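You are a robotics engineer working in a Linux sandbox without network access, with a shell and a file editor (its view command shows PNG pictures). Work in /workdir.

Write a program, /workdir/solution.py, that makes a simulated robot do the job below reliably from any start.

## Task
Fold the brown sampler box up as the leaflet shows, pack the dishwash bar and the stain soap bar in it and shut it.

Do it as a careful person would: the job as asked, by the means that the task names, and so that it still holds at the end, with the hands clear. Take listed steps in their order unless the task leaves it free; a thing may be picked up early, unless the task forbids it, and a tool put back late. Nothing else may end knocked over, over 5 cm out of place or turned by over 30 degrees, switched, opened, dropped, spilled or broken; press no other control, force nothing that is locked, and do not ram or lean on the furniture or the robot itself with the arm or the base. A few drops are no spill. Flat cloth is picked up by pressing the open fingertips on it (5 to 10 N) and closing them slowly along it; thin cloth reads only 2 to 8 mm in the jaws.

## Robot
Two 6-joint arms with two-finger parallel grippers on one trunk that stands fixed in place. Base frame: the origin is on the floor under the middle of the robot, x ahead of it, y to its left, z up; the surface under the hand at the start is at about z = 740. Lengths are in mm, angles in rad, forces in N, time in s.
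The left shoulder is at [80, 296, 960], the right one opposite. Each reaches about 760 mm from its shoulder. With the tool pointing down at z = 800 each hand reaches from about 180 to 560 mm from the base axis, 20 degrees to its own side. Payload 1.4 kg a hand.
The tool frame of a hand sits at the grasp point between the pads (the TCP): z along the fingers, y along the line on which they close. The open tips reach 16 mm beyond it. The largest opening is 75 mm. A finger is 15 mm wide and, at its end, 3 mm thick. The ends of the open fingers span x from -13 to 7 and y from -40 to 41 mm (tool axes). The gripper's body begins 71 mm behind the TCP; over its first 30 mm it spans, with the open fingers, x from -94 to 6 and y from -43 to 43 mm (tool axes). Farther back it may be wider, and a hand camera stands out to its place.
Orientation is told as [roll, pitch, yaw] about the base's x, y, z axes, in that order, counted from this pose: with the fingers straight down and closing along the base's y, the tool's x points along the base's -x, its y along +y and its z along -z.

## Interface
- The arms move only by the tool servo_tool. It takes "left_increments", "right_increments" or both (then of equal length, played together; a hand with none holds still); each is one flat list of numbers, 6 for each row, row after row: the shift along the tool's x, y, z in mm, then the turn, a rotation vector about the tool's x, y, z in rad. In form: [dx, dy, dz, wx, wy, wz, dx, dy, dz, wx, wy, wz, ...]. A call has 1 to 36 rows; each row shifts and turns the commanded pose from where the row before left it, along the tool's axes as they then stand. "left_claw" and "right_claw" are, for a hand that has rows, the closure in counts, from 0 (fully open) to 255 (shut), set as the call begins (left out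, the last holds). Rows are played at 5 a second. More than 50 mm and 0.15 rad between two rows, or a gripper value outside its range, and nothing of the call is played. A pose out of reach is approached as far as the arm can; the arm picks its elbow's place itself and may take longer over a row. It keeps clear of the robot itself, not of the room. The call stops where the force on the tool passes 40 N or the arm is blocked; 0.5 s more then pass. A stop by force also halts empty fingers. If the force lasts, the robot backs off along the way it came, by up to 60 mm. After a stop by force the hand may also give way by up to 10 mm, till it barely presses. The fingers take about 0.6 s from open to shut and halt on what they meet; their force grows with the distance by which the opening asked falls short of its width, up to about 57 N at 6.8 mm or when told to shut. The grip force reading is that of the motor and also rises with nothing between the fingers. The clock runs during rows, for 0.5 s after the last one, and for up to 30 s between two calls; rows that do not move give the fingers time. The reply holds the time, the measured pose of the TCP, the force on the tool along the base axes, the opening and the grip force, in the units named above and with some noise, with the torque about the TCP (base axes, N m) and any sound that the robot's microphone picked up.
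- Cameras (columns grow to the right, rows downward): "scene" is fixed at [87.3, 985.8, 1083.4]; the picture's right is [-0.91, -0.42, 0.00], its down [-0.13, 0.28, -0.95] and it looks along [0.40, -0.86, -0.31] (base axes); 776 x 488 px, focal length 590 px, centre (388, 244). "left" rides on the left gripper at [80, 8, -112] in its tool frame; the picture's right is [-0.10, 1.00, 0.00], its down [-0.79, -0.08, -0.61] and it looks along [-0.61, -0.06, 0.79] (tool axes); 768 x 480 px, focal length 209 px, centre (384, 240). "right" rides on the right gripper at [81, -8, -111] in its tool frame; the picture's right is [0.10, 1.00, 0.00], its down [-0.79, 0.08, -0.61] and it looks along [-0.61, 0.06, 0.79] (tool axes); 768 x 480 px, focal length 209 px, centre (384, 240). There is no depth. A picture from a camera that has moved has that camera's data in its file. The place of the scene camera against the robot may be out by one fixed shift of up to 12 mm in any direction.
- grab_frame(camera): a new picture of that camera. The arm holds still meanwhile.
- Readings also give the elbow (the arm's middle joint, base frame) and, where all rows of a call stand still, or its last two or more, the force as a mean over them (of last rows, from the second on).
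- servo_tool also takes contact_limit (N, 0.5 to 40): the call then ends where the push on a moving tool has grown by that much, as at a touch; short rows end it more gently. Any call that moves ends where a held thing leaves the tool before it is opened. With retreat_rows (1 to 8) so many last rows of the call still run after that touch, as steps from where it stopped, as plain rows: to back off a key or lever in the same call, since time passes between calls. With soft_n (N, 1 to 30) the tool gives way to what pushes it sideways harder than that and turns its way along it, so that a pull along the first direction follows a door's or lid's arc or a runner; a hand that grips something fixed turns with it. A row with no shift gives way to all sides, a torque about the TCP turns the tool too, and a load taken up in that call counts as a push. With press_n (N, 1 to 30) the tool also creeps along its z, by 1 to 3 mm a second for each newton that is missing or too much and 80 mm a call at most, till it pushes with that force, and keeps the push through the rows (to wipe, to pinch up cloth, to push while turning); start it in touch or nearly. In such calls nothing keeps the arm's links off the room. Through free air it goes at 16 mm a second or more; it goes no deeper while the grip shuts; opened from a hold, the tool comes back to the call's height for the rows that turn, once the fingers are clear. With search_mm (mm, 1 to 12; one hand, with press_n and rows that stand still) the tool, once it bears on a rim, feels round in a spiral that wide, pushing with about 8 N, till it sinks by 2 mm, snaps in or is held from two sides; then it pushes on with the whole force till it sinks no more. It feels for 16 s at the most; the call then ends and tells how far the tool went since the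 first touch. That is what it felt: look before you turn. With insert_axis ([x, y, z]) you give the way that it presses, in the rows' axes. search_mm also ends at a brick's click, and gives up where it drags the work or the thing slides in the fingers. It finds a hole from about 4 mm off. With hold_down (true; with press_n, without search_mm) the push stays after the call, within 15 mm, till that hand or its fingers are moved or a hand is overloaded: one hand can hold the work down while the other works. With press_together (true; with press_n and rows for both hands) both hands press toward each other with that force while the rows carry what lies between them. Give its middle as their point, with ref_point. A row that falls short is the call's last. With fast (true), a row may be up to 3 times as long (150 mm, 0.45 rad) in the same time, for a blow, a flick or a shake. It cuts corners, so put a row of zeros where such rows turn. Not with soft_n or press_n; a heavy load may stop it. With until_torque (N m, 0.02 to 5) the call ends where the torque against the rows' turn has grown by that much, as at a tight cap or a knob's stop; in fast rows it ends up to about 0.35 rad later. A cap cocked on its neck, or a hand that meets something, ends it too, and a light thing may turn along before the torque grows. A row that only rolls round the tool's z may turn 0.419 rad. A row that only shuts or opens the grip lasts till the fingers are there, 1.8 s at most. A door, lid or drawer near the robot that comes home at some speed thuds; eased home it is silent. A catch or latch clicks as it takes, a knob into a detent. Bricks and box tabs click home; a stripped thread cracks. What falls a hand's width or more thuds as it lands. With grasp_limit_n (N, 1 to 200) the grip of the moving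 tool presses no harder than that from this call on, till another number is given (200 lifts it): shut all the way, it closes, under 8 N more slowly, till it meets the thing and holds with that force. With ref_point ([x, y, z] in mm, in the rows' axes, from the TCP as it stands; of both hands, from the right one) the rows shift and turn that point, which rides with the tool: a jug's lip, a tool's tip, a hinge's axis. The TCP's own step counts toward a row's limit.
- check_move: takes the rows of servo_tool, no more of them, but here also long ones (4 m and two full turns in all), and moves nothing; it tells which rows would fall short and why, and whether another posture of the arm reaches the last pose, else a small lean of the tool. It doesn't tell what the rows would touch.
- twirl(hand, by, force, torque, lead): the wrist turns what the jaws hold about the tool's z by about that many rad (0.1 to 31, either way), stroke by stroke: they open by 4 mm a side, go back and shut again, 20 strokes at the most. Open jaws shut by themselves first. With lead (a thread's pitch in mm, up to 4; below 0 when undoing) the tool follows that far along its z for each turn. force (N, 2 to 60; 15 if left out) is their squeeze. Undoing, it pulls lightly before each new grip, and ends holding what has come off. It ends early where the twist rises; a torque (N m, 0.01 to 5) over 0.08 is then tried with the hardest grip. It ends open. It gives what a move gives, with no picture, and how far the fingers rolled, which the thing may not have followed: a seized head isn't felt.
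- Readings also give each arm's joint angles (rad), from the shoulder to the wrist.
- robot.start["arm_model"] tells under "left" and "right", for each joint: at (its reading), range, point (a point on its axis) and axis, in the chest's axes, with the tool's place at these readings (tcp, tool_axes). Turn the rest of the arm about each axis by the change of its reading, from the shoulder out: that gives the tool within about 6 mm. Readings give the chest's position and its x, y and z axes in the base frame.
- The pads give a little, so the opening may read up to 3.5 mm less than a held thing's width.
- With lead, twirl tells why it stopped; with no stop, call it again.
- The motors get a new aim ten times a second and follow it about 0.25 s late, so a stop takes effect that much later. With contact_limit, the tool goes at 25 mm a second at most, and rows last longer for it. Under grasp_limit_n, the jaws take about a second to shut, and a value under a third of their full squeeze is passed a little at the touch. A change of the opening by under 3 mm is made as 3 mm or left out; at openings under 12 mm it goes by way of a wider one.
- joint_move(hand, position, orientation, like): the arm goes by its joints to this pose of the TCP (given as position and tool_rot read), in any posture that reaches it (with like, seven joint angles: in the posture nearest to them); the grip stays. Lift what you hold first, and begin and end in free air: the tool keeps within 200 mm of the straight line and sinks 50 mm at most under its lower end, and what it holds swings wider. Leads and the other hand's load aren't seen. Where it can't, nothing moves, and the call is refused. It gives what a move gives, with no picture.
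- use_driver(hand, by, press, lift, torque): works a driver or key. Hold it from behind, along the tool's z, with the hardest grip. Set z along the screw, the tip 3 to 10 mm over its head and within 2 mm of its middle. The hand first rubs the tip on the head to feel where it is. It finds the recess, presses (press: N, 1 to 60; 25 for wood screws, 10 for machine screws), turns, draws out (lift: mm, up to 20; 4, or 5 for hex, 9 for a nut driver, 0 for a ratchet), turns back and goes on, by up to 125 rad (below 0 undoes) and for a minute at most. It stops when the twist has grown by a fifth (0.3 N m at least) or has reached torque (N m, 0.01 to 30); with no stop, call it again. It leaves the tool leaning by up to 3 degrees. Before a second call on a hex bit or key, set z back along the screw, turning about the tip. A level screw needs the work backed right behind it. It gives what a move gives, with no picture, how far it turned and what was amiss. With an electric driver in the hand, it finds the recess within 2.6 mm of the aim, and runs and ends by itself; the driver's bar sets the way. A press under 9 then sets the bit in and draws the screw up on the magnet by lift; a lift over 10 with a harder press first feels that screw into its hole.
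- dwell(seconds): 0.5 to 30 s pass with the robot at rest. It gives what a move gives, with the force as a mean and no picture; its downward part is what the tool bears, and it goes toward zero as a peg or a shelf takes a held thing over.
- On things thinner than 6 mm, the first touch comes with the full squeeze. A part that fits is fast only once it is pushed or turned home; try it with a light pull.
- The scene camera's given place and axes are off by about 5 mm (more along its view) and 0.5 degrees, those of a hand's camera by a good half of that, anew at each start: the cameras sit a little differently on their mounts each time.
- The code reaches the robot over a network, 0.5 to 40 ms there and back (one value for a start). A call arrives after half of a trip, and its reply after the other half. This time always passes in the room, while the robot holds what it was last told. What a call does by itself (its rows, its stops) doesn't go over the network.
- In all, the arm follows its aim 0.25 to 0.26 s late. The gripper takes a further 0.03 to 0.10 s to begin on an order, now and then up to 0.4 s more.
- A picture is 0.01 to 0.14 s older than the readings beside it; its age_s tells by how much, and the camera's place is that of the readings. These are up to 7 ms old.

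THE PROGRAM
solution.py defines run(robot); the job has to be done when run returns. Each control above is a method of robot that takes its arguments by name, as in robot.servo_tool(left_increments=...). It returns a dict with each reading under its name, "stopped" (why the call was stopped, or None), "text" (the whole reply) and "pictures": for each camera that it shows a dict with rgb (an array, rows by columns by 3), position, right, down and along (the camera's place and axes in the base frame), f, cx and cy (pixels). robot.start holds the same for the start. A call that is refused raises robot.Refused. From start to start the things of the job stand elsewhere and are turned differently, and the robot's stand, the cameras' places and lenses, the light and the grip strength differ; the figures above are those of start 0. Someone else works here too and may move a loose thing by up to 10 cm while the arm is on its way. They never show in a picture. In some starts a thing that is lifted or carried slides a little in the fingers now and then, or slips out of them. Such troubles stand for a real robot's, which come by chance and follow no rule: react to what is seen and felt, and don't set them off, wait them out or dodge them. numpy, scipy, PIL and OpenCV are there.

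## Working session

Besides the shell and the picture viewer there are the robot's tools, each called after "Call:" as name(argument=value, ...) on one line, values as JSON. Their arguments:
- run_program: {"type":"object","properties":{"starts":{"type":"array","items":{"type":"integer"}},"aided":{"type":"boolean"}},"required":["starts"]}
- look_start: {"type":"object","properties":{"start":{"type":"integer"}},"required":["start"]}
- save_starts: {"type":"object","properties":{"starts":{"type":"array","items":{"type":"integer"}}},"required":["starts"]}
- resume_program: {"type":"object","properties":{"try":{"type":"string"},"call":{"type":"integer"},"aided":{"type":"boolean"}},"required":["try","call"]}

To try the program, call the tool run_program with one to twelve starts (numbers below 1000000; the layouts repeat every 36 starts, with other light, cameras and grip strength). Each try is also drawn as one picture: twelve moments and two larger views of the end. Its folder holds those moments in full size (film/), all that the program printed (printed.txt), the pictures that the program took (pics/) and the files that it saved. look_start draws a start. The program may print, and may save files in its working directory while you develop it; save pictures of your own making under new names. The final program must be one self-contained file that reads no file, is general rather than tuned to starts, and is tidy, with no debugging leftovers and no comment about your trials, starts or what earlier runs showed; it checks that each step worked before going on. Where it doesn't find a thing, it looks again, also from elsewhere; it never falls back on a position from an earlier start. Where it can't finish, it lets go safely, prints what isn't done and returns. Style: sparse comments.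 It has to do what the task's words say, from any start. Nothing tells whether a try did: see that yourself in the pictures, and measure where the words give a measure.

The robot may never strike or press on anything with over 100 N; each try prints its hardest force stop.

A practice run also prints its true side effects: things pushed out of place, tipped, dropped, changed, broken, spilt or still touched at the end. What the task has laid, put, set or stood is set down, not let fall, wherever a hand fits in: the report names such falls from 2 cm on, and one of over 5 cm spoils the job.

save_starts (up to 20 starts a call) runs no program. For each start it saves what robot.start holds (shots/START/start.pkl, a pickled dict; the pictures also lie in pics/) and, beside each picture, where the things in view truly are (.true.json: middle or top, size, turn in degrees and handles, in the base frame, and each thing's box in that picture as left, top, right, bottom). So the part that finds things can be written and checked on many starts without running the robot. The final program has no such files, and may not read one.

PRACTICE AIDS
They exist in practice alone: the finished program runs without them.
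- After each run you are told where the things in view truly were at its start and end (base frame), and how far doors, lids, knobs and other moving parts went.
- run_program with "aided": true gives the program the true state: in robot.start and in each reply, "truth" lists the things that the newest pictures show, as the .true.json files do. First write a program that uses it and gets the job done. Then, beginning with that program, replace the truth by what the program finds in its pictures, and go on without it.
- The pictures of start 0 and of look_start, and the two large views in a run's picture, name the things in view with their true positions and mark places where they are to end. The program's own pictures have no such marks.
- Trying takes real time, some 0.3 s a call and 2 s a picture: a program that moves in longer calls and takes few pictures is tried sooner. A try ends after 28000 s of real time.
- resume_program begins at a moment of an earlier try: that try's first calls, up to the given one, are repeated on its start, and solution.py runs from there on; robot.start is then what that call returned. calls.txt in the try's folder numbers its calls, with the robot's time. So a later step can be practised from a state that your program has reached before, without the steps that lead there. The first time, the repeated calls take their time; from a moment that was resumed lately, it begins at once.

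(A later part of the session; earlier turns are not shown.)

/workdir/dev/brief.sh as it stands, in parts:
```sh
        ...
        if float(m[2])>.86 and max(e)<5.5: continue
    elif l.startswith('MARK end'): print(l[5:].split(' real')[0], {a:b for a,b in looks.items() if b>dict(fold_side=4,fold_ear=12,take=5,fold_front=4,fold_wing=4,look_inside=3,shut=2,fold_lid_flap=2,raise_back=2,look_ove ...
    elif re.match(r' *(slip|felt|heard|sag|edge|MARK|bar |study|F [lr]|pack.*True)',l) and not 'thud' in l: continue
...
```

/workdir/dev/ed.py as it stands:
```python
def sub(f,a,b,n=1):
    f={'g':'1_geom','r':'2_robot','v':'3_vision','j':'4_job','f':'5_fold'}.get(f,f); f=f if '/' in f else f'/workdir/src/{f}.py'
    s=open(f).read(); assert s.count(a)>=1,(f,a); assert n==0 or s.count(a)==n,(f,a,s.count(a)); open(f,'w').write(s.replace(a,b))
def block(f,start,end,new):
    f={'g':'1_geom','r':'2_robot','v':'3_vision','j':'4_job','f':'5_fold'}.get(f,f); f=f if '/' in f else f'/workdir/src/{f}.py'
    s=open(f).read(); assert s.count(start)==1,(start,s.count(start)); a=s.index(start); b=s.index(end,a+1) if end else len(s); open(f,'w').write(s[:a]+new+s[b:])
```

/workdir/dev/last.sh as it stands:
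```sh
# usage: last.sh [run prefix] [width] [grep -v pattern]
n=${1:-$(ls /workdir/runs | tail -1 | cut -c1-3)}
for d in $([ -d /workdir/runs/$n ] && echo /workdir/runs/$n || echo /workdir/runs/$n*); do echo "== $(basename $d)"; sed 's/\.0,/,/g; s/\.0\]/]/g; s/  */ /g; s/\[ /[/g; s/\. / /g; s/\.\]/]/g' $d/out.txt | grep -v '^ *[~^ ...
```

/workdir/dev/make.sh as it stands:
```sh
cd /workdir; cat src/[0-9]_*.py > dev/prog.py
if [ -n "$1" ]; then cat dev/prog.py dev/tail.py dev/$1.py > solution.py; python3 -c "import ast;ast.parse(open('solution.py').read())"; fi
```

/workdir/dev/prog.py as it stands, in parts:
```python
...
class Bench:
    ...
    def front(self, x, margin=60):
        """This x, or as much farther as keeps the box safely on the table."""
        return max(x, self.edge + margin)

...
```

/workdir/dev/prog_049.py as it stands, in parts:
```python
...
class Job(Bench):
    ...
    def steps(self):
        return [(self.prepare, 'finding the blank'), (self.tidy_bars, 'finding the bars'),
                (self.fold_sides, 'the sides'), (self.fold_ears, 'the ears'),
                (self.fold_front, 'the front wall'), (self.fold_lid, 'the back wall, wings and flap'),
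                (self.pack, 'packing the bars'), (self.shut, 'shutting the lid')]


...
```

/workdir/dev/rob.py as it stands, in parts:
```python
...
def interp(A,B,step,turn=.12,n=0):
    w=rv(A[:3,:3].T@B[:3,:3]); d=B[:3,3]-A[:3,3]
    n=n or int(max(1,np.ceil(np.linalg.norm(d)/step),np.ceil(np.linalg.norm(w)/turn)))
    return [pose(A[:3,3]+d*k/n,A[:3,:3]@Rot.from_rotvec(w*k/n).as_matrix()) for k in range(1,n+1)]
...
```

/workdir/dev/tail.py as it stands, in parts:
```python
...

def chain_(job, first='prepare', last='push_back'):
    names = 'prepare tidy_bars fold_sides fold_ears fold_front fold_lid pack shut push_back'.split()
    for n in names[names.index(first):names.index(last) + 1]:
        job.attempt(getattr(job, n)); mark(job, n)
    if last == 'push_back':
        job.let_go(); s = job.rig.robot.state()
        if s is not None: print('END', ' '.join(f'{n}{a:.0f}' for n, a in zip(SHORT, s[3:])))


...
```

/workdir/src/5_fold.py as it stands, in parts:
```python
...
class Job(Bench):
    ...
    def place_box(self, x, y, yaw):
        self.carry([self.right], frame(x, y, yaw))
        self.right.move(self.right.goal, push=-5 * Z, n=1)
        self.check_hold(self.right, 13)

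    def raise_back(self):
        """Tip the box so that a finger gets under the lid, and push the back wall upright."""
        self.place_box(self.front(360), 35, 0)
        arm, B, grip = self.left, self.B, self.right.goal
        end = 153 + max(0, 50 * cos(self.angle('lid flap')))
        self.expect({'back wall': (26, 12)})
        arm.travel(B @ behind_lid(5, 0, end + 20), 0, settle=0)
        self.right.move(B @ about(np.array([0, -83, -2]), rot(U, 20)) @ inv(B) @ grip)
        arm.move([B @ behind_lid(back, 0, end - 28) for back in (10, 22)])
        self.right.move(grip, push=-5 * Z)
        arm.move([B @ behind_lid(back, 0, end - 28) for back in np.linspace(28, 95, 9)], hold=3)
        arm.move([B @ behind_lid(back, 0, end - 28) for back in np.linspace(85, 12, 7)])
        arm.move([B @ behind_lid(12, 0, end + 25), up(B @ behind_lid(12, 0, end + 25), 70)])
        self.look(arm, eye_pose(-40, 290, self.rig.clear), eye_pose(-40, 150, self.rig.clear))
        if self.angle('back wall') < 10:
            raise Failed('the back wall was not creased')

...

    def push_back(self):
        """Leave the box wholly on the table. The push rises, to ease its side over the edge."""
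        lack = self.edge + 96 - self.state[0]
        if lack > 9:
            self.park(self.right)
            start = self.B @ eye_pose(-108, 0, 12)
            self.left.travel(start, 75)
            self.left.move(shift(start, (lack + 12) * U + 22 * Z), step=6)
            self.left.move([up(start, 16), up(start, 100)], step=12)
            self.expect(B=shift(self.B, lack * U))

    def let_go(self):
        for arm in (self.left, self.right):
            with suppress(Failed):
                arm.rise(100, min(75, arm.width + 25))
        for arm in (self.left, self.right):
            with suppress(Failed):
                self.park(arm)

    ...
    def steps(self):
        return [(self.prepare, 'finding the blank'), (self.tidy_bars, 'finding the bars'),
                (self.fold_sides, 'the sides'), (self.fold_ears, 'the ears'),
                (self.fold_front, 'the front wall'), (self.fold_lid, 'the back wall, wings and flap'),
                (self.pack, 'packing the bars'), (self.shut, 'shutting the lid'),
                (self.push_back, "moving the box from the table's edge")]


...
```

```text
truly, at the start (base frame, mm): brown sampler box middle [473.0, 203.0, 741.0], turned -162.0 degrees; dishwash bar middle [459.0, -229.0, 749.0], turned -90.0 degrees; brown sampler box inside top [473.0, 201.0, 743.0], turned -162.0 degrees; stain soap bar middle [578.0, -282.0, 749.0], turned -36.0 degrees; brown sampler box inner wall middle [419.0, 369.0, 741.0], turned to 0.0 degrees (shut 90.0, open 0.0); brown sampler box right front ear middle [330.0, 270.0, 741.0], turned to -0.0 degrees (shut 90.0, open 0.0); brown sampler box wall top middle [429.0, 339.0, 741.0], turned to -0.0 degrees (shut 90.0, open 0.0); brown sampler box front wall middle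 [439.0, 308.0, 741.0], turned to -0.0 degrees (shut 90.0, open 0.0); brown sampler box left front ear middle [550.0, 341.0, 741.0], turned to -0.0 degrees (shut 90.0, open 0.0); brown sampler box right side middle [363.0, 167.0, 741.0], turned to -0.0 degrees (shut 90.0, open 0.0); trial disinfectant bottle middle [610.0, -805.0, 806.0], turned 40.0 degrees
truly, at the end (base frame, mm): brown sampler box middle [398.0, 38.0, 741.0], turned 3.0 degrees; dishwash bar middle [394.0, 36.0, 752.0], turned -87.0 degrees; brown sampler box inside top [398.0, 40.0, 743.0], turned 3.0 degrees; stain soap bar middle [342.0, 34.0, 752.0], turned 93.0 degrees; brown sampler box left front ear middle [346.0, -43.0, 770.0], turned to 89.6 degrees (shut 90.0, open 0.0); brown sampler box wall top middle [402.0, -41.0, 800.0], turned to 88.5 degrees (shut 90.0, open 0.0); brown sampler box front wall middle [402.0, -44.0, 771.0], turned to 89.5 degrees (shut 90.0, open 0.0); brown sampler box inner wall middle [402.0, -37.0, 771.0], turned to 90.7 degrees (shut 90.0, open 0.0); brown sampler box lid flap middle [401.0, -32.0, 772.0], turned to 86.6 degrees (shut 90.0, open 0.0); brown sampler box left back ear middle [337.0, 113.0, 770.0], turned to 89.5 degrees (shut 90.0, open 0.0); brown sampler box back wall middle [393.0, 120.0, 771.0], turned to 87.9 degrees (shut 90.0, open 0.0); brown sampler box left side middle [312.0, 33.0, 771.0], turned to 91.3 degrees (shut 90.0, open 0.0); brown sampler box right back ear middle [451.0, 119.0, 771.0], turned to 89.5 degrees (shut 90.0, open 0.0); brown sampler box left lid wing middle [315.0, 37.0, 775.0], turned to 88.5 degrees (shut 90.0, open 0.0); brown sampler box lid middle [397.0, 45.0, 798.0], turned to 93.2 degrees (shut 90.0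, open 0.0); brown sampler box right lid wing middle [477.0, 46.0, 776.0], turned to 96.8 degrees (shut 90.0, open 0.0)
truly, parts that move: brown sampler box inner wall turns from 90 (shut) to 0 (open) degrees: 0 at the start, -0.1 to 130.3 on the way, 90.7 at the end; brown sampler box right front ear turns from 90 (shut) to 0 (open) degrees: -0 at the start, -23 to 172.1 on the way, 89.6 at the end; brown sampler box wall top turns from 90 (shut) to 0 (open) degrees: -0 at the start, -1.2 to 89.9 on the way, 88.5 at the end; brown sampler box front wall turns from 90 (shut) to 0 (open) degrees: -0 at the start, -0.3 to 90.5 on the way, 89.5 at the end; brown sampler box left front ear turns from 90 (shut) to 0 (open) degrees: -0 at the start, -26.5 to 172.1 on the way, 89.6 at the end; brown sampler box right side turns from 90 (shut) to 0 (open) degrees: -0 at the start, -0 to 146.2 on the way, 89.2 at the end; brown sampler box right lid wing turns from 90 (shut) to 0 (open) degrees: 0 at the start, 0 to 164.9 on the way, 96.8 at the end; brown sampler box lid flap turns from 90 (shut) to 0 (open) degrees: 0 at the start, 0 to 136.5 on the way, 86.6 at the end

start 68: the program ran to its end; ended at 1185 s after 812 calls; force stops 0; side effects: none; picture: runs/064_start68/film.png
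truly, at the start (base frame, mm): brown sampler box middle [496.0, 232.0, 741.0], turned 24.0 degrees; dishwash bar middle [426.0, -180.0, 749.0], turned 43.0 degrees; brown sampler box inside top [495.0, 233.0, 743.0], turned 24.0 degrees; stain soap bar middle [617.0, -220.0, 749.0], turned -100.0 degrees; brown sampler box left lid wing middle [311.0, 390.0, 741.0], turned to 0.0 degrees (shut 90.0, open 0.0); brown sampler box lid flap middle [367.0, 522.0, 741.0], turned to 0.0 degrees (shut 90.0, open 0.0); brown sampler box lid middle [408.0, 430.0, 741.0], turned to -0.0 degrees (shut 90.0, open 0.0); brown sampler box left back ear middle [347.0, 283.0, 741.0], turned to 0.0 degrees (shut 90.0, open 0.0); brown sampler box back wall middle [451.0, 333.0, 741.0], turned to -0.0 degrees (shut 90.0, open 0.0); brown sampler box right lid wing middle [502.0, 475.0, 741.0], turned to 0.0 degrees (shut 90.0, open 0.0); brown sampler box right back ear middle [558.0, 377.0, 741.0], turned to 0.0 degrees (shut 90.0, open 0.0); brown sampler box left side middle [390.0, 185.0, 741.0], turned to -0.0 degrees (shut 90.0, open 0.0)
truly, at the end (base frame, mm): brown sampler box middle [369.0, 48.0, 741.0], turned 9.0 degrees; dishwash bar middle [366.0, 45.0, 752.0], turned 99.0 degrees; brown sampler box inside top [369.0, 49.0, 743.0], turned 9.0 degrees; stain soap bar middle [315.0, 37.0, 752.0], turned 99.0 degrees; brown sampler box left front ear middle [326.0, -39.0, 770.0], turned to 89.6 degrees (shut 90.0, open 0.0); brown sampler box wall top middle [382.0, -30.0, 800.0], turned to 88.5 degrees (shut 90.0, open 0.0); brown sampler box front wall middle [383.0, -33.0, 771.0], turned to 89.5 degrees (shut 90.0, open 0.0); brown sampler box inner wall middle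 [381.0, -26.0, 771.0], turned to 90.8 degrees (shut 90.0, open 0.0); brown sampler box back wall middle [356.0, 129.0, 771.0], turned to 87.8 degrees (shut 90.0, open 0.0); brown sampler box lid flap middle [381.0, -22.0, 775.0], turned to 87.6 degrees (shut 90.0, open 0.0); brown sampler box left back ear middle [301.0, 116.0, 770.0], turned to 89.5 degrees (shut 90.0, open 0.0); brown sampler box right back ear middle [413.0, 134.0, 771.0], turned to 89.5 degrees (shut 90.0, open 0.0); brown sampler box left side middle [285.0, 34.0, 771.0], turned to 91.3 degrees (shut 90.0, open 0.0); brown sampler box left lid wing middle [287.0, 38.0, 777.0], turned to 88.5 degrees (shut 90.0, open 0.0); brown sampler box lid middle [368.0, 55.0, 799.0], turned to 92.2 degrees (shut 90.0, open 0.0); brown sampler box right lid wing middle [450.0, 65.0, 777.0], turned to 89.1 degrees (shut 90.0, open 0.0)
truly, parts that move: brown sampler box left lid wing turns from 90 (shut) to 0 (open) degrees: 0 at the start, 0 to 158.1 on the way, 88.5 at the end; brown sampler box lid flap turns from 90 (shut) to 0 (open) degrees: 0 at the start, 0 to 136 on the way, 87.6 at the end; brown sampler box lid turns from 90 (shut) to 0 (open) degrees: -0 at the start, -4.3 to 92.7 on the way, 92.2 at the end; brown sampler box left back ear turns from 90 (shut) to 0 (open) degrees: 0 at the start, -25.1 to 172.1 on the way, 89.5 at the end; brown sampler box back wall turns from 90 (shut) to 0 (open) degrees: -0 at the start, -2.3 to 90.4 on the way, 87.8 at the end; brown sampler box right lid wing turns from 90 (shut) to 0 (open) degrees: 0 at the start, 0 to 167.8 on the way, 89.1 at the end; brown sampler box right back ear turns from 90 (shut) to 0 (open) degrees: 0 at the start, -25.8 to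 172.1 on the way, 89.5 at the end; brown sampler box left side turns from 90 (shut) to 0 (open) degrees: -0 at the start, -0 to 146.8 on the way, 91.3 at the end
```

```bash
cd /workdir; cp dev/prog.py dev/prog_064.py; sh dev/brief.sh 064 140
```

```text
== 064_start41
 STOP 591 l 40N take>pinch:1120
END RS89 LS91 RB90 LB90 RF90 LF90 FW90 TOP88 IN91 BK88 LID91 RW95 LW94 FL89
end c821 t1168 pics142 {'fold_side': 5, 'take': 9, 'fold_ear': 14, 'fold_front': 5, 'fold_wing': 7}
== 064_start58
L57 c775 t1152 shut q0.95 [363 32 1] e[-7.8 -2.3 -0 ] LS89(-10) RF90(+6) LF90(+5) FW90(-14) IN93(+5) BK88(+4) LID91(-5) FL88(-11) /0.92
END RS89 LS91 RB90 LB90 RF90 LF90 FW90 TOP86 IN93 BK88 LID91 RW98 LW95 FL89
end c786 t1174 pics138 {'fold_side': 5, 'bring': 3, 'take': 9, 'fold_ear': 14, 'fold_front': 5}
== 064_start60
END RS89 LS89 RB90 LB90 RF90 LF90 FW90 TOP90 IN90 BK88 LID92 RW95 LW93 FL88
end c775 t1138 pics134 {'fold_side': 5, 'take': 9, 'fold_ear': 14, 'fold_front': 6}
== 064_start61
END RS89 LS89 RB90 LB90 RF90 LF90 FW90 TOP88 IN91 BK88 LID92 RW95 LW93 FL88
end c763 t1118 pics139 {'fold_side': 5, 'take': 7, 'fold_ear': 14, 'fold_front': 5}
== 064_start62
 STOP 110 l 40N take>pinch:1131
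END RS89 LS89 RB90 LB90 RF90 LF90 FW90 TOP89 IN90 BK88 LID92 RW96 LW95 FL88
end c766 t1121 pics138 {'bring': 3, 'fold_side': 5, 'take': 7, 'fold_ear': 14, 'fold_front': 5}
== 064_start63
END RS90 LS90 RB90 LB90 RF90 LF90 FW90 TOP89 IN91 BK88 LID93 RW94 LW92 FL87
end c862 t1252 pics148 {'bring': 4, 'fold_side': 6, 'take': 9, 'fold_ear': 14, 'fold_front': 7, 'fold_wing': 5}
== 064_start64
END RS89 LS89 RB90 LB90 RF90 LF90 FW90 TOP87 IN93 BK88 LID93 RW95 LW93 FL87
end c742 t1079 pics130 {'fold_side': 5, 'take': 7, 'fold_ear': 14, 'fold_front': 5, 'fold_wing': 5}
== 064_start65
END RS89 LS89 RB90 LB90 RF90 LF90 FW90 TOP89 IN91 BK88 LID92 RW95 LW95 FL88
end c710 t1033 pics128 {'take': 7, 'fold_ear': 14, 'fold_front': 5}
== 064_start67
 STOP 395 r 40N take>pinch:1120
END RS89 LS91 RB90 LB90 RF90 LF90 FW90 TOP88 IN91 BK88 LID93 RW97 LW88 FL87
end c788 t1190 pics138 {'fold_side': 5, 'take': 10, 'fold_ear': 14, 'fold_front': 5}
== 064_start68
END RS89 LS91 RB90 LB90 RF90 LF90 FW90 TOP88 IN91 BK88 LID92 RW89 LW88 FL88
end c812 t1185 pics142 {'take': 10, 'fold_ear': 14, 'fold_front': 6, 'fold_wing': 5}
```

```bash
cd /workdir && python3 - <<'E'
import sys; sys.path.insert(0,'dev')
from ed import *
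f='src/5_fold.py'
block(f, "    def push_back(self):", "    def let_go(self):", "")
sub(f, """(self.shut, 'shutting the lid'),
                (self.push_back, "moving the box from the table's edge")]""", """(self.shut, 'shutting the lid')]""")
sub(f, """        self.place_box(self.front(360), 35, 0)
""", """        x = self.front(360, 96)
        self.place_box(x, np.interp(x, [360, 410], [35, 0]), 0)
""")
sub('dev/tail.py', "last='push_back'", "last='shut'")
sub('dev/tail.py', "pack shut push_back'", "pack shut'")
sub('dev/tail.py', "if last == 'push_back'", "if last == 'shut'")
E
sed -i 's/fold_ear=12,take=5,fold_front=4,fold_wing=4/fold_ear=14,take=9,fold_front=5,fold_wing=5/; s/fold_side=4/fold_side=5/' dev/brief.sh; sh dev/make.sh m1
```

```text
(no output)
```

Call:
run_program(starts=[77,94,103,104,69,70,85,91], aided=true)

```text
start 77: the program ran to its end; ended at 1191 s after 835 calls; force stops 1, the hardest at 40 N; side effects: none; picture: runs/065_start77/film.png
truly, at the start (base frame, mm): brown sampler box middle [489.0, 118.0, 741.0], turned 41.0 degrees; dishwash bar middle [348.0, -279.0, 749.0], turned -180.0 degrees; brown sampler box inside top [487.0, 119.0, 743.0], turned 41.0 degrees; stain soap bar middle [540.0, -249.0, 749.0], turned -45.0 degrees; brown sampler box lid flap middle [279.0, 356.0, 741.0], turned to 0.0 degrees (shut 90.0, open 0.0); brown sampler box right lid wing middle [422.0, 352.0, 741.0], turned to 0.0 degrees (shut 90.0, open 0.0); brown sampler box lid middle [346.0, 280.0, 741.0], turned to -0.0 degrees (shut 90.0, open 0.0); brown sampler box left lid wing middle [265.0, 214.0, 741.0], turned to 0.0 degrees (shut 90.0, open 0.0); brown sampler box back wall middle [415.0, 201.0, 741.0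], turned to -0.0 degrees (shut 90.0, open 0.0); brown sampler box right back ear middle [504.0, 275.0, 741.0], turned to 0.0 degrees (shut 90.0, open 0.0); brown sampler box left back ear middle [331.0, 123.0, 741.0], turned to 0.0 degrees (shut 90.0, open 0.0); trial disinfectant bottle middle [560.0, -805.0, 806.0], turned 40.0 degrees; brown sampler box right side middle [576.0, 194.0, 741.0], turned to -0.0 degrees (shut 90.0, open 0.0); trial toilet cleaner bottle middle [645.0, -794.0, 815.0], turned -70.0 degrees
truly, at the end (base frame, mm): brown sampler box middle [354.0, 42.0, 741.0], turned 3.0 degrees; dishwash bar middle [386.0, 41.0, 752.0], turned -88.0 degrees; brown sampler box inside top [354.0, 43.0, 743.0], turned 3.0 degrees; stain soap bar middle [319.0, 40.0, 752.0], turned 89.0 degrees; brown sampler box wall top middle [358.0, -37.0, 800.0], turned to 88.0 degrees (shut 90.0, open 0.0); brown sampler box left front ear middle [301.0, -39.0, 771.0], turned to 89.6 degrees (shut 90.0, open 0.0); brown sampler box front wall middle [358.0, -40.0, 771.0], turned to 89.5 degrees (shut 90.0, open 0.0); brown sampler box inner wall middle [358.0, -33.0, 771.0], turned to 91.2 degrees (shut 90.0, open 0.0); brown sampler box lid flap middle [358.0, -28.0, 774.0], turned to 87.2 degrees (shut 90.0, open 0.0); brown sampler box left back ear middle [293.0, 117.0, 771.0], turned to 89.5 degrees (shut 90.0, open 0.0); brown sampler box back wall middle [350.0, 124.0, 771.0], turned to 87.9 degrees (shut 90.0, open 0.0); brown sampler box right back ear middle [408.0, 123.0, 771.0], turned to 89.5 degrees (shut 90.0, open 0.0); brown sampler box left side middle [268.0, 37.0, 771.0], turned to 89.5 degrees (shut 90.0, open 0.0); brown sampler box left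 lid wing middle [274.0, 42.0, 776.0], turned to 93.8 degrees (shut 90.0, open 0.0); brown sampler box lid middle [354.0, 49.0, 799.0], turned to 92.6 degrees (shut 90.0, open 0.0); brown sampler box right lid wing middle [434.0, 50.0, 776.0], turned to 94.4 degrees (shut 90.0, open 0.0)
truly, parts that move: brown sampler box lid flap turns from 90 (shut) to 0 (open) degrees: 0 at the start, 0 to 136.6 on the way, 87.2 at the end; brown sampler box right lid wing turns from 90 (shut) to 0 (open) degrees: 0 at the start, 0 to 161 on the way, 94.4 at the end; brown sampler box lid turns from 90 (shut) to 0 (open) degrees: -0 at the start, -2.5 to 93 on the way, 92.6 at the end; brown sampler box left lid wing turns from 90 (shut) to 0 (open) degrees: 0 at the start, 0 to 159.8 on the way, 93.8 at the end; brown sampler box back wall turns from 90 (shut) to 0 (open) degrees: -0 at the start, -2.3 to 90.4 on the way, 87.9 at the end; brown sampler box right back ear turns from 90 (shut) to 0 (open) degrees: 0 at the start, -23.5 to 172.1 on the way, 89.5 at the end; brown sampler box left back ear turns from 90 (shut) to 0 (open) degrees: 0 at the start, -24.1 to 172.1 on the way, 89.5 at the end; brown sampler box right side turns from 90 (shut) to 0 (open) degrees: -0 at the start, -0 to 146.3 on the way, 89.5 at the end

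start 94: the program ran to its end; ended at 1198 s after 811 calls; force stops 0; side effects: none; picture: runs/065_start94/film.png
truly, at the start (base frame, mm): brown sampler box middle [478.0, 284.0, 741.0], turned -171.0 degrees; dishwash bar middle [455.0, -285.0, 749.0], turned -163.0 degrees; brown sampler box inside top [479.0, 283.0, 743.0], turned -171.0 degrees; stain soap bar middle [597.0, -274.0, 749.0], turned 5.0 degrees; brown sampler box right back ear middle [381.0, 160.0, 741.0], turned to 0.0 degrees (shut 90.0, open 0.0); brown sampler box right side middle [364.0, 266.0, 741.0], turned to -0.0 degrees (shut 90.0, open 0.0); brown sampler box back wall middle [496.0, 175.0, 741.0], turned to -0.0 degrees (shut 90.0, open 0.0); brown sampler box right lid wing middle [410.0, 51.0, 741.0], turned to 0.0 degrees (shut 90.0, open 0.0); brown sampler box right front ear middle [347.0, 372.0, 741.0], turned to -0.0 degrees (shut 90.0, open 0.0); brown sampler box lid middle [513.0, 71.0, 741.0], turned to 0.0 degrees (shut 90.0, open 0.0); brown sampler box front wall middle [461.0, 394.0, 741.0], turned to -0.0 degrees (shut 90.0, open 0.0); brown sampler box left back ear middle [609.0, 196.0, 741.0], turned to 0.0 degrees (shut 90.0, open 0.0); brown sampler box wall top middle [456.0, 426.0, 741.0], turned to -0.0 degrees (shut 90.0, open 0.0); brown sampler box left side middle [593.0, 303.0, 741.0], turned to -0.0 degrees (shut 90.0, open 0.0); brown sampler box lid flap middle [529.0, -29.0, 741.0], turned to 0.0 degrees (shut 90.0, open 0.0); brown sampler box left lid wing middle [616.0, 84.0, 741.0], turned to 0.0 degrees (shut 90.0, open 0.0)
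truly, at the end (base frame, mm): brown sampler box middle [398.0, -10.0, 741.0], turned -2.0 degrees; dishwash bar middle [429.0, -14.0, 752.0], turned -92.0 degrees; brown sampler box inside top [398.0, -8.0, 743.0], turned -2.0 degrees; stain soap bar middle [363.0, -13.0, 752.0], turned 85.0 degrees; brown sampler box wall top middle [396.0, -88.0, 800.0], turned to 86.7 degrees (shut 90.0, open 0.0); brown sampler box front wall middle [396.0, -91.0, 771.0], turned to 89.5 degrees (shut 90.0, open 0.0); brown sampler box inner wall middle [396.0, -84.0, 771.0], turned to 92.6 degrees (shut 90.0, open 0.0); brown sampler box lid flap middle [396.0, -80.0, 773.0], turned to 87.0 degrees (shut 90.0, open 0.0); brown sampler box left side middle [312.0, -7.0, 771.0], turned to 89.6 degrees (shut 90.0, open 0.0); brown sampler box left lid wing middle [318.0, -3.0, 776.0], turned to 94.4 degrees (shut 90.0, open 0.0); brown sampler box left back ear middle [343.0, 70.0, 771.0], turned to 89.9 degrees (shut 90.0, open 0.0); brown sampler box lid middle [398.0, -3.0, 798.0], turned to 92.8 degrees (shut 90.0, open 0.0); brown sampler box back wall middle [401.0, 73.0, 771.0], turned to 87.9 degrees (shut 90.0, open 0.0); brown sampler box right back ear middle [458.0, 67.0, 771.0], turned to 89.7 degrees (shut 90.0, open 0.0); brown sampler box right lid wing middle [477.0, -8.0, 776.0], turned to 97.1 degrees (shut 90.0, open 0.0); brown sampler box right side middle [485.0, -12.0, 771.0], turned to 89.6 degrees (shut 90.0, open 0.0)
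truly, parts that move: brown sampler box right back ear turns from 90 (shut) to 0 (open) degrees: 0 at the start, -24 to 172.1 on the way, 89.7 at the end; brown sampler box right side turns from 90 (shut) to 0 (open) degrees: -0 at the start, -0 to 146.4 on the way, 89.6 at the end; brown sampler box back wall turns from 90 (shut) to 0 (open) degrees: -0 at the start, -2.3 to 90.4 on the way, 87.9 at the end; brown sampler box right lid wing turns from 90 (shut) to 0 (open) degrees: 0 at the start, 0 to 165.1 on the way, 97.1 at the end; brown sampler box right front ear turns from 90 (shut) to 0 (open) degrees: -0 at the start, -23.7 to 172.1 on the way, 89.6 at the end; brown sampler box lid turns from 90 (shut) to 0 (open) degrees: 0 at the start, -2.5 to 93.4 on the way, 92.8 at the end; brown sampler box front wall turns from 90 (shut) to 0 (open) degrees: -0 at the start, -0.4 to 90.5 on the way, 89.5 at the end; brown sampler box left back ear turns from 90 (shut) to 0 (open) degrees: 0 at the start, -20.1 to 172.1 on the way, 89.9 at the end

start 103: the program ran to its end; ended at 1212 s after 816 calls; force stops 2, the hardest at 40 N; side effects: none; picture: runs/065_start103/film.png
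truly, at the start (base frame, mm): brown sampler box middle [473.0, 203.0, 741.0], turned -162.0 degrees; dishwash bar middle [459.0, -229.0, 749.0], turned -90.0 degrees; brown sampler box inside top [473.0, 201.0, 743.0], turned -162.0 degrees; stain soap bar middle [578.0, -282.0, 749.0], turned -36.0 degrees; brown sampler box inner wall middle [419.0, 369.0, 741.0], turned to 0.0 degrees (shut 90.0, open 0.0); brown sampler box right front ear middle [330.0, 270.0, 741.0], turned to -0.0 degrees (shut 90.0, open 0.0); brown sampler box wall top middle [429.0, 339.0, 741.0], turned to -0.0 degrees (shut 90.0, open 0.0); brown sampler box front wall middle [439.0, 308.0, 741.0], turned to -0.0 degrees (shut 90.0, open 0.0); brown sampler box left front ear middle [550.0, 341.0, 741.0], turned to -0.0 degrees (shut 90.0, open 0.0); brown sampler box right side middle [363.0, 167.0, 741.0], turned to -0.0 degrees (shut 90.0, open 0.0); trial disinfectant bottle middle [610.0, -805.0, 806.0], turned 40.0 degrees
truly, at the end (base frame, mm): brown sampler box middle [404.0, 4.0, 741.0], turned 2.0 degrees; dishwash bar middle [437.0, 1.0, 752.0], turned -90.0 degrees; brown sampler box inside top [404.0, 6.0, 743.0], turned 2.0 degrees; stain soap bar middle [368.0, 0.0, 752.0], turned 92.0 degrees; brown sampler box wall top middle [406.0, -74.0, 800.0], turned to 89.0 degrees (shut 90.0, open 0.0); brown sampler box front wall middle [406.0, -77.0, 771.0], turned to 89.5 degrees (shut 90.0, open 0.0); brown sampler box inner wall middle [406.0, -70.0, 771.0], turned to 90.3 degrees (shut 90.0, open 0.0); brown sampler box lid flap middle [406.0, -66.0, 775.0], turned to 87.8 degrees (shut 90.0, open 0.0); brown sampler box left side middle [317.0, 2.0, 771.0],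 turned to 89.3 degrees (shut 90.0, open 0.0); brown sampler box left lid wing middle [322.0, 6.0, 777.0], turned to 89.7 degrees (shut 90.0, open 0.0); brown sampler box lid middle [404.0, 11.0, 800.0], turned to 92.0 degrees (shut 90.0, open 0.0); brown sampler box left back ear middle [344.0, 81.0, 771.0], turned to 89.7 degrees (shut 90.0, open 0.0); brown sampler box back wall middle [402.0, 87.0, 771.0], turned to 87.8 degrees (shut 90.0, open 0.0); brown sampler box right lid wing middle [484.0, 10.0, 777.0], turned to 95.9 degrees (shut 90.0, open 0.0); brown sampler box right back ear middle [459.0, 84.0, 771.0], turned to 89.5 degrees (shut 90.0, open 0.0); brown sampler box right side middle [491.0, 7.0, 771.0], turned to 89.3 degrees (shut 90.0, open 0.0)
truly, parts that move: brown sampler box inner wall turns from 90 (shut) to 0 (open) degrees: 0 at the start, 0 to 125.7 on the way, 90.3 at the end; brown sampler box right front ear turns from 90 (shut) to 0 (open) degrees: -0 at the start, -23.4 to 172.1 on the way, 89.6 at the end; brown sampler box wall top turns from 90 (shut) to 0 (open) degrees: -0 at the start, -0.7 to 91 on the way, 89 at the end; brown sampler box front wall turns from 90 (shut) to 0 (open) degrees: -0 at the start, -0.3 to 90.5 on the way, 89.5 at the end; brown sampler box left front ear turns from 90 (shut) to 0 (open) degrees: -0 at the start, -15.4 to 172.1 on the way, 89.6 at the end; brown sampler box right side turns from 90 (shut) to 0 (open) degrees: -0 at the start, -0 to 146.3 on the way, 89.3 at the end; brown sampler box right lid wing turns from 90 (shut) to 0 (open) degrees: 0 at the start, 0 to 163.5 on the way, 95.9 at the end; brown sampler box lid flap turns from 90 (shut) to 0 (open) degrees: 0 at the start,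 0 to 136.4 on the way, 87.8 at the end

start 104: the program ran to its end; ended at 1178 s after 811 calls; force stops 0; side effects: none; picture: runs/065_start104/film.png
truly, at the start (base frame, mm): brown sampler box middle [496.0, 232.0, 741.0], turned 24.0 degrees; dishwash bar middle [426.0, -180.0, 749.0], turned 43.0 degrees; brown sampler box inside top [495.0, 233.0, 743.0], turned 24.0 degrees; stain soap bar middle [617.0, -220.0, 749.0], turned -100.0 degrees; brown sampler box left lid wing middle [311.0, 390.0, 741.0], turned to 0.0 degrees (shut 90.0, open 0.0); brown sampler box lid flap middle [367.0, 522.0, 741.0], turned to 0.0 degrees (shut 90.0, open 0.0); brown sampler box lid middle [408.0, 430.0, 741.0], turned to -0.0 degrees (shut 90.0, open 0.0); brown sampler box left back ear middle [347.0, 283.0, 741.0], turned to 0.0 degrees (shut 90.0, open 0.0); brown sampler box back wall middle [451.0, 333.0, 741.0], turned to -0.0 degrees (shut 90.0, open 0.0); brown sampler box right lid wing middle [502.0, 475.0, 741.0], turned to 0.0 degrees (shut 90.0, open 0.0); brown sampler box right back ear middle [558.0, 377.0, 741.0], turned to 0.0 degrees (shut 90.0, open 0.0); brown sampler box left side middle [390.0, 185.0, 741.0], turned to -0.0 degrees (shut 90.0, open 0.0)
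truly, at the end (base frame, mm): brown sampler box middle [402.0, 7.0, 741.0], turned 2.0 degrees; dishwash bar middle [438.0, 1.0, 752.0], turned 93.0 degrees; brown sampler box inside top [402.0, 8.0, 743.0], turned 2.0 degrees; stain soap bar middle [369.0, 0.0, 752.0], turned 91.0 degrees; brown sampler box wall top middle [404.0, -72.0, 800.0], turned to 87.4 degrees (shut 90.0, open 0.0); brown sampler box front wall middle [405.0, -75.0, 771.0], turned to 89.5 degrees (shut 90.0, open 0.0); brown sampler box inner wall middle [404.0, -68.0, 771.0], turned to 91.9 degrees (shut 90.0, open 0.0); brown sampler box lid flap middle [404.0, -64.0, 773.0], turned to 87.1 degrees (shut 90.0, open 0.0); brown sampler box left side middle [316.0, 4.0, 771.0], turned to 89.5 degrees (shut 90.0, open 0.0); brown sampler box left lid wing middle [322.0, 8.0, 776.0], turned to 93.6 degrees (shut 90.0, open 0.0); brown sampler box lid middle [402.0, 14.0, 799.0], turned to 92.7 degrees (shut 90.0, open 0.0); brown sampler box left back ear middle [343.0, 83.0, 771.0], turned to 89.7 degrees (shut 90.0, open 0.0); brown sampler box back wall middle [400.0, 89.0, 771.0], turned to 87.9 degrees (shut 90.0, open 0.0); brown sampler box right lid wing middle [482.0, 13.0, 776.0], turned to 95.4 degrees (shut 90.0, open 0.0); brown sampler box right side middle [489.0, 9.0, 771.0], turned to 89.5 degrees (shut 90.0, open 0.0); brown sampler box right back ear middle [458.0, 86.0, 771.0], turned to 89.5 degrees (shut 90.0, open 0.0)
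truly, parts that move: brown sampler box left lid wing turns from 90 (shut) to 0 (open) degrees: 0 at the start, 0 to 159.4 on the way, 93.6 at the end; brown sampler box lid flap turns from 90 (shut) to 0 (open) degrees: 0 at the start, 0 to 136.4 on the way, 87.1 at the end; brown sampler box lid turns from 90 (shut) to 0 (open) degrees: -0 at the start, -2.5 to 92.9 on the way, 92.7 at the end; brown sampler box left back ear turns from 90 (shut) to 0 (open) degrees: 0 at the start, -25.1 to 172.1 on the way, 89.7 at the end; brown sampler box back wall turns from 90 (shut) to 0 (open) degrees: -0 at the start, -2.2 to 90.4 on the way, 87.9 at the end; brown sampler box right lid wing turns from 90 (shut) to 0 (open) degrees: 0 at the start, 0 to 162.7 on the way, 95.4 at the end; brown sampler box right back ear turns from 90 (shut) to 0 (open) degrees: 0 at the start, -25.7 to 172.1 on the way, 89.5 at the end; brown sampler box left side turns from 90 (shut) to 0 (open) degrees: -0 at the start, -0 to 146.8 on the way, 89.5 at the end

start 69: the program ran to its end; ended at 1082 s after 733 calls; force stops 0; side effects: none; picture: runs/065_start69/film.png
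truly, at the start (base frame, mm): brown sampler box middle [332.0, 156.0, 741.0], turned 180.0 degrees; dishwash bar middle [245.0, -287.0, 749.0], turned 18.0 degrees; brown sampler box inside top [332.0, 155.0, 743.0], turned 180.0 degrees; stain soap bar middle [465.0, -335.0, 749.0], turned 164.0 degrees; brown sampler box right back ear middle [217.0, 49.0, 741.0], turned to 0.0 degrees (shut 90.0, open 0.0); brown sampler box back wall middle [332.0, 46.0, 741.0], turned to -0.0 degrees (shut 90.0, open 0.0); brown sampler box right lid wing middle [227.0, -63.0, 741.0], turned to 0.0 degrees (shut 90.0, open 0.0); brown sampler box lid middle [332.0, -60.0, 741.0], turned to 0.0 degrees (shut 90.0, open 0.0); brown sampler box right side middle [217.0, 157.0, 741.0], turned to -0.0 degrees (shut 90.0, open 0.0); brown sampler box left back ear middle [448.0, 48.0, 741.0], turned to 0.0 degrees (shut 90.0, open 0.0); brown sampler box left lid wing middle [436.0, -64.0, 741.0], turned to 0.0 degrees (shut 90.0, open 0.0); brown sampler box lid flap middle [331.0, -161.0, 741.0], turned to 0.0 degrees (shut 90.0, open 0.0); brown sampler box left side middle [448.0, 156.0, 741.0], turned to -0.0 degrees (shut 90.0, open 0.0); brown sampler box right front ear middle [217.0, 264.0, 741.0], turned to -0.0 degrees (shut 90.0, open 0.0); brown sampler box front wall middle [333.0, 267.0, 741.0], turned to -0.0 degrees (shut 90.0, open 0.0); brown sampler box wall top middle [333.0, 300.0, 741.0], turned to -0.0 degrees (shut 90.0, open 0.0)
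truly, at the end (base frame, mm): brown sampler box middle [355.0, 38.0, 741.0], turned 1.0 degrees; dishwash bar middle [383.0, 36.0, 752.0], turned 90.0 degrees; brown sampler box inside top [355.0, 39.0, 743.0], turned 1.0 degrees; stain soap bar middle [318.0, 33.0, 752.0], turned -89.0 degrees; brown sampler box wall top middle [356.0, -41.0, 800.0], turned to 88.9 degrees (shut 90.0, open 0.0); brown sampler box left front ear middle [299.0, -42.0, 771.0], turned to 89.6 degrees (shut 90.0, open 0.0); brown sampler box front wall middle [356.0, -44.0, 771.0], turned to 89.5 degrees (shut 90.0, open 0.0); brown sampler box inner wall middle [356.0, -37.0, 771.0], turned to 90.4 degrees (shut 90.0, open 0.0); brown sampler box lid flap middle [356.0, -33.0, 776.0], turned to 87.8 degrees (shut 90.0, open 0.0); brown sampler box left back ear middle [296.0, 115.0, 771.0], turned to 89.7 degrees (shut 90.0, open 0.0); brown sampler box back wall middle [353.0, 120.0, 771.0], turned to 87.8 degrees (shut 90.0, open 0.0); brown sampler box right back ear middle [411.0, 117.0, 771.0], turned to 89.6 degrees (shut 90.0, open 0.0); brown sampler box left side middle [268.0, 36.0, 771.0], turned to 89.3 degrees (shut 90.0, open 0.0); brown sampler box left lid wing middle [274.0, 40.0, 777.0], turned to 93.9 degrees (shut 90.0, open 0.0); brown sampler box lid middle [355.0, 45.0, 800.0], turned to 92.0 degrees (shut 90.0, open 0.0); brown sampler box right lid wing middle [435.0, 43.0, 777.0], turned to 94.7 degrees (shut 90.0, open 0.0)
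truly, parts that move: brown sampler box right back ear turns from 90 (shut) to 0 (open) degrees: 0 at the start, -25.6 to 172.1 on the way, 89.6 at the end; brown sampler box back wall turns from 90 (shut) to 0 (open) degrees: -0 at the start, -2.3 to 90.4 on the way, 87.8 at the end; brown sampler box right lid wing turns from 90 (shut) to 0 (open) degrees: 0 at the start, 0 to 161.5 on the way, 94.7 at the end; brown sampler box lid turns from 90 (shut) to 0 (open) degrees: 0 at the start, -2.6 to 92.1 on the way, 92 at the end; brown sampler box right side turns from 90 (shut) to 0 (open) degrees: -0 at the start, -0 to 147 on the way, 89.3 at the end; brown sampler box left back ear turns from 90 (shut) to 0 (open) degrees: 0 at the start, -25.1 to 172.1 on the way, 89.7 at the end; brown sampler box left lid wing turns from 90 (shut) to 0 (open) degrees: 0 at the start, 0 to 160.1 on the way, 93.9 at the end; brown sampler box lid flap turns from 90 (shut) to 0 (open) degrees: 0 at the start, 0 to 136.3 on the way, 87.8 at the end

start 70: the program ran to its end; ended at 1068 s after 742 calls; force stops 0; side effects: none; picture: runs/065_start70/film.png
truly, at the start (base frame, mm): brown sampler box middle [373.0, 263.0, 741.0], turned -13.0 degrees; dishwash bar middle [302.0, -188.0, 749.0], turned 135.0 degrees; brown sampler box inside top [373.0, 264.0, 743.0], turned -13.0 degrees; stain soap bar middle [472.0, -210.0, 749.0], turned 64.0 degrees; brown sampler box wall top middle [341.0, 123.0, 741.0], turned to -0.0 degrees (shut 90.0, open 0.0); brown sampler box front wall middle [349.0, 155.0, 741.0], turned to -0.0 degrees (shut 90.0, open 0.0); brown sampler box left front ear middle [237.0, 183.0, 741.0], turned to -0.0 degrees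 (shut 90.0, open 0.0); brown sampler box inner wall middle [334.0, 92.0, 741.0], turned to 0.0 degrees (shut 90.0, open 0.0); brown sampler box left side middle [260.0, 288.0, 741.0], turned to -0.0 degrees (shut 90.0, open 0.0); brown sampler box right front ear middle [462.0, 132.0, 741.0], turned to -0.0 degrees (shut 90.0, open 0.0); brown sampler box right side middle [486.0, 237.0, 741.0], turned to -0.0 degrees (shut 90.0, open 0.0); trial disinfectant bottle middle [460.0, -755.0, 806.0], turned 40.0 degrees; brown sampler box left back ear middle [284.0, 393.0, 741.0], turned to 0.0 degrees (shut 90.0, open 0.0); brown sampler box back wall middle [398.0, 371.0, 741.0], turned to -0.0 degrees (shut 90.0, open 0.0); trial toilet cleaner bottle middle [545.0, -744.0, 815.0], turned -70.0 degrees; brown sampler box right back ear middle [510.0, 342.0, 741.0], turned to 0.0 degrees (shut 90.0, open 0.0)
truly, at the end (base frame, mm): brown sampler box middle [351.0, 44.0, 741.0], turned 2.0 degrees; dishwash bar middle [383.0, 41.0, 752.0], turned -88.0 degrees; brown sampler box inside top [351.0, 45.0, 743.0], turned 2.0 degrees; stain soap bar middle [316.0, 38.0, 752.0], turned 91.0 degrees; brown sampler box wall top middle [355.0, -35.0, 800.0], turned to 88.7 degrees (shut 90.0, open 0.0); brown sampler box left front ear middle [297.0, -37.0, 771.0], turned to 89.6 degrees (shut 90.0, open 0.0); brown sampler box front wall middle [355.0, -38.0, 771.0], turned to 89.5 degrees (shut 90.0, open 0.0); brown sampler box inner wall middle [355.0, -31.0, 771.0], turned to 90.6 degrees (shut 90.0, open 0.0); brown sampler box lid flap middle [354.0, -27.0, 775.0], turned to 87.5 degrees (shut 90.0, open 0.0); brown sampler box left back ear middle [291.0, 120.0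, 771.0], turned to 89.5 degrees (shut 90.0, open 0.0); brown sampler box back wall middle [348.0, 126.0, 771.0], turned to 87.9 degrees (shut 90.0, open 0.0); brown sampler box right back ear middle [405.0, 124.0, 771.0], turned to 89.5 degrees (shut 90.0, open 0.0); brown sampler box left side middle [265.0, 40.0, 771.0], turned to 89.4 degrees (shut 90.0, open 0.0); brown sampler box left lid wing middle [272.0, 44.0, 777.0], turned to 95.6 degrees (shut 90.0, open 0.0); brown sampler box lid middle [351.0, 51.0, 799.0], turned to 92.3 degrees (shut 90.0, open 0.0); brown sampler box right lid wing middle [431.0, 51.0, 777.0], turned to 95.2 degrees (shut 90.0, open 0.0)
truly, parts that move: brown sampler box wall top turns from 90 (shut) to 0 (open) degrees: -0 at the start, -0.8 to 90 on the way, 88.7 at the end; brown sampler box front wall turns from 90 (shut) to 0 (open) degrees: -0 at the start, -0.3 to 90.5 on the way, 89.5 at the end; brown sampler box left front ear turns from 90 (shut) to 0 (open) degrees: -0 at the start, -24.5 to 172.1 on the way, 89.6 at the end; brown sampler box inner wall turns from 90 (shut) to 0 (open) degrees: 0 at the start, 0 to 128.7 on the way, 90.6 at the end; brown sampler box left side turns from 90 (shut) to 0 (open) degrees: -0 at the start, -0 to 146.8 on the way, 89.4 at the end; brown sampler box right front ear turns from 90 (shut) to 0 (open) degrees: -0 at the start, -24.8 to 172.1 on the way, 89.6 at the end; brown sampler box right side turns from 90 (shut) to 0 (open) degrees: -0 at the start, -0 to 146.8 on the way, 89.4 at the end; brown sampler box left back ear turns from 90 (shut) to 0 (open) degrees: 0 at the start, -24.8 to 172.1 on the way, 89.5 at the end

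start 85: the program ran to its end; ended at 1140 s after 785 calls; force stops 0; side effects: none; picture: runs/065_start85/film.png
truly, at the start (base frame, mm): brown sampler box middle [452.0, 91.0, 741.0], turned 4.0 degrees; dishwash bar middle [325.0, -253.0, 749.0], turned 169.0 degrees; brown sampler box inside top [452.0, 93.0, 743.0], turned 4.0 degrees; stain soap bar middle [450.0, -267.0, 749.0], turned 138.0 degrees; brown sampler box left lid wing middle [331.0, 302.0, 741.0], turned to 0.0 degrees (shut 90.0, open 0.0); brown sampler box lid flap middle [428.0, 407.0, 741.0], turned to 0.0 degrees (shut 90.0, open 0.0); brown sampler box lid middle [436.0, 307.0, 741.0], turned to 0.0 degrees (shut 90.0, open 0.0); brown sampler box left back ear middle [329.0, 189.0, 741.0], turned to 0.0 degrees (shut 90.0, open 0.0); brown sampler box back wall middle [444.0, 201.0, 741.0], turned to -0.0 degrees (shut 90.0, open 0.0); brown sampler box right lid wing middle [539.0, 318.0, 741.0], turned to 0.0 degrees (shut 90.0, open 0.0); trial disinfectant bottle middle [510.0, -805.0, 806.0], turned 40.0 degrees; brown sampler box left side middle [337.0, 82.0, 741.0], turned to -0.0 degrees (shut 90.0, open 0.0); brown sampler box right back ear middle [559.0, 207.0, 741.0], turned to 0.0 degrees (shut 90.0, open 0.0); trial toilet cleaner bottle middle [595.0, -794.0, 815.0], turned -70.0 degrees
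truly, at the end (base frame, mm): brown sampler box middle [358.0, 46.0, 741.0], turned 2.0 degrees; dishwash bar middle [389.0, 43.0, 752.0], turned -91.0 degrees; brown sampler box inside top [358.0, 48.0, 743.0], turned 2.0 degrees; stain soap bar middle [323.0, 44.0, 752.0], turned -89.0 degrees; brown sampler box wall top middle [360.0, -33.0, 800.0], turned to 88.4 degrees (shut 90.0, open 0.0); brown sampler box left front ear middle [303.0, -34.0, 771.0], turned to 89.6 degrees (shut 90.0, open 0.0); brown sampler box front wall middle [360.0, -36.0, 771.0], turned to 89.5 degrees (shut 90.0, open 0.0); brown sampler box inner wall middle [360.0, -29.0, 771.0], turned to 90.9 degrees (shut 90.0, open 0.0); brown sampler box lid flap middle [360.0, -24.0, 774.0], turned to 87.5 degrees (shut 90.0, open 0.0); brown sampler box left back ear middle [298.0, 123.0, 771.0], turned to 89.6 degrees (shut 90.0, open 0.0); brown sampler box back wall middle [355.0, 129.0, 771.0], turned to 87.9 degrees (shut 90.0, open 0.0); brown sampler box right back ear middle [413.0, 126.0, 771.0], turned to 89.5 degrees (shut 90.0, open 0.0); brown sampler box left side middle [271.0, 44.0, 771.0], turned to 89.4 degrees (shut 90.0, open 0.0); brown sampler box left lid wing middle [277.0, 47.0, 777.0], turned to 93.7 degrees (shut 90.0, open 0.0); brown sampler box lid middle [358.0, 53.0, 799.0], turned to 92.3 degrees (shut 90.0, open 0.0); brown sampler box right lid wing middle [437.0, 52.0, 777.0], turned to 95.4 degrees (shut 90.0, open 0.0)
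truly, parts that move: brown sampler box left lid wing turns from 90 (shut) to 0 (open) degrees: 0 at the start, 0 to 159.3 on the way, 93.7 at the end; brown sampler box lid flap turns from 90 (shut) to 0 (open) degrees: 0 at the start, 0 to 136 on the way, 87.5 at the end; brown sampler box lid turns from 90 (shut) to 0 (open) degrees: 0 at the start, -2.6 to 92.5 on the way, 92.3 at the end; brown sampler box left back ear turns from 90 (shut) to 0 (open) degrees: 0 at the start, -24.9 to 172.1 on the way, 89.6 at the end; brown sampler box back wall turns from 90 (shut) to 0 (open) degrees: -0 at the start, -2.3 to 90.5 on the way, 87.9 at the end; brown sampler box right lid wing turns from 90 (shut) to 0 (open) degrees: 0 at the start, 0 to 162.4 on the way, 95.4 at the end; brown sampler box left side turns from 90 (shut) to 0 (open) degrees: -0 at the start, -0 to 146.7 on the way, 89.4 at the end; brown sampler box right back ear turns from 90 (shut) to 0 (open) degrees: 0 at the start, -25.2 to 172.1 on the way, 89.5 at the end

start 91: the program ran to its end; ended at 1355 s after 945 calls; force stops 2, the hardest at 40 N; side effects: none; picture: runs/065_start91/film.png
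truly, at the start (base frame, mm): brown sampler box middle [527.0, 232.0, 741.0], turned -170.0 degrees; dishwash bar middle [466.0, -248.0, 749.0], turned 38.0 degrees; brown sampler box inside top [527.0, 230.0, 743.0], turned -170.0 degrees; stain soap bar middle [618.0, -279.0, 749.0], turned -18.0 degrees; brown sampler box right front ear middle [394.0, 317.0, 741.0], turned to -0.0 degrees (shut 90.0, open 0.0); brown sampler box inner wall middle [496.0, 404.0, 741.0], turned to 0.0 degrees (shut 90.0, open 0.0); brown sampler box wall top middle [502.0, 373.0, 741.0], turned to -0.0 degrees (shut 90.0, open 0.0); brown sampler box front wall middle [507.0, 341.0, 741.0], turned to -0.0 degrees (shut 90.0, open 0.0); brown sampler box right side middle [413.0, 211.0, 741.0], turned to -0.0 degrees (shut 90.0, open 0.0)
truly, at the end (base frame, mm): brown sampler box middle [406.0, 11.0, 741.0], turned 1.0 degrees; dishwash bar middle [438.0, 10.0, 752.0], turned 92.0 degrees; brown sampler box inside top [406.0, 13.0, 743.0], turned 1.0 degrees; stain soap bar middle [372.0, 2.0, 752.0], turned 92.0 degrees; brown sampler box wall top middle [408.0, -68.0, 800.0], turned to 88.7 degrees (shut 90.0, open 0.0); brown sampler box front wall middle [409.0, -71.0, 771.0], turned to 89.5 degrees (shut 90.0, open 0.0); brown sampler box inner wall middle [408.0, -64.0, 771.0], turned to 90.6 degrees (shut 90.0, open 0.0); brown sampler box lid flap middle [408.0, -59.0, 773.0], turned to 87.1 degrees (shut 90.0, open 0.0); brown sampler box left side middle [320.0, 9.0, 771.0], turned to 89.5 degrees (shut 90.0, open 0.0); brown sampler box left lid wing middle [325.0, 13.0, 776.0], turned to 91.2 degrees (shut 90.0, open 0.0); brown sampler box left back ear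 middle [347.0, 88.0, 771.0], turned to 89.9 degrees (shut 90.0, open 0.0); brown sampler box lid middle [406.0, 18.0, 799.0], turned to 92.7 degrees (shut 90.0, open 0.0); brown sampler box back wall middle [404.0, 94.0, 771.0], turned to 87.9 degrees (shut 90.0, open 0.0); brown sampler box right back ear middle [462.0, 91.0, 771.0], turned to 89.6 degrees (shut 90.0, open 0.0); brown sampler box right lid wing middle [486.0, 17.0, 776.0], turned to 94.7 degrees (shut 90.0, open 0.0); brown sampler box right side middle [493.0, 13.0, 771.0], turned to 89.5 degrees (shut 90.0, open 0.0)
truly, parts that move: brown sampler box right front ear turns from 90 (shut) to 0 (open) degrees: -0 at the start, -25.1 to 172.1 on the way, 89.6 at the end; brown sampler box inner wall turns from 90 (shut) to 0 (open) degrees: 0 at the start, 0 to 126.2 on the way, 90.6 at the end; brown sampler box wall top turns from 90 (shut) to 0 (open) degrees: -0 at the start, -1.4 to 90 on the way, 88.7 at the end; brown sampler box front wall turns from 90 (shut) to 0 (open) degrees: -0 at the start, -0.2 to 90.5 on the way, 89.5 at the end; brown sampler box right side turns from 90 (shut) to 0 (open) degrees: -0 at the start, -0 to 146.9 on the way, 89.5 at the end; brown sampler box right lid wing turns from 90 (shut) to 0 (open) degrees: 0 at the start, 0 to 161.8 on the way, 94.7 at the end; brown sampler box lid flap turns from 90 (shut) to 0 (open) degrees: 0 at the start, 0 to 136.6 on the way, 87.1 at the end; brown sampler box lid turns from 90 (shut) to 0 (open) degrees: 0 at the start, -1.5 to 93.2 on the way, 92.7 at the end
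```

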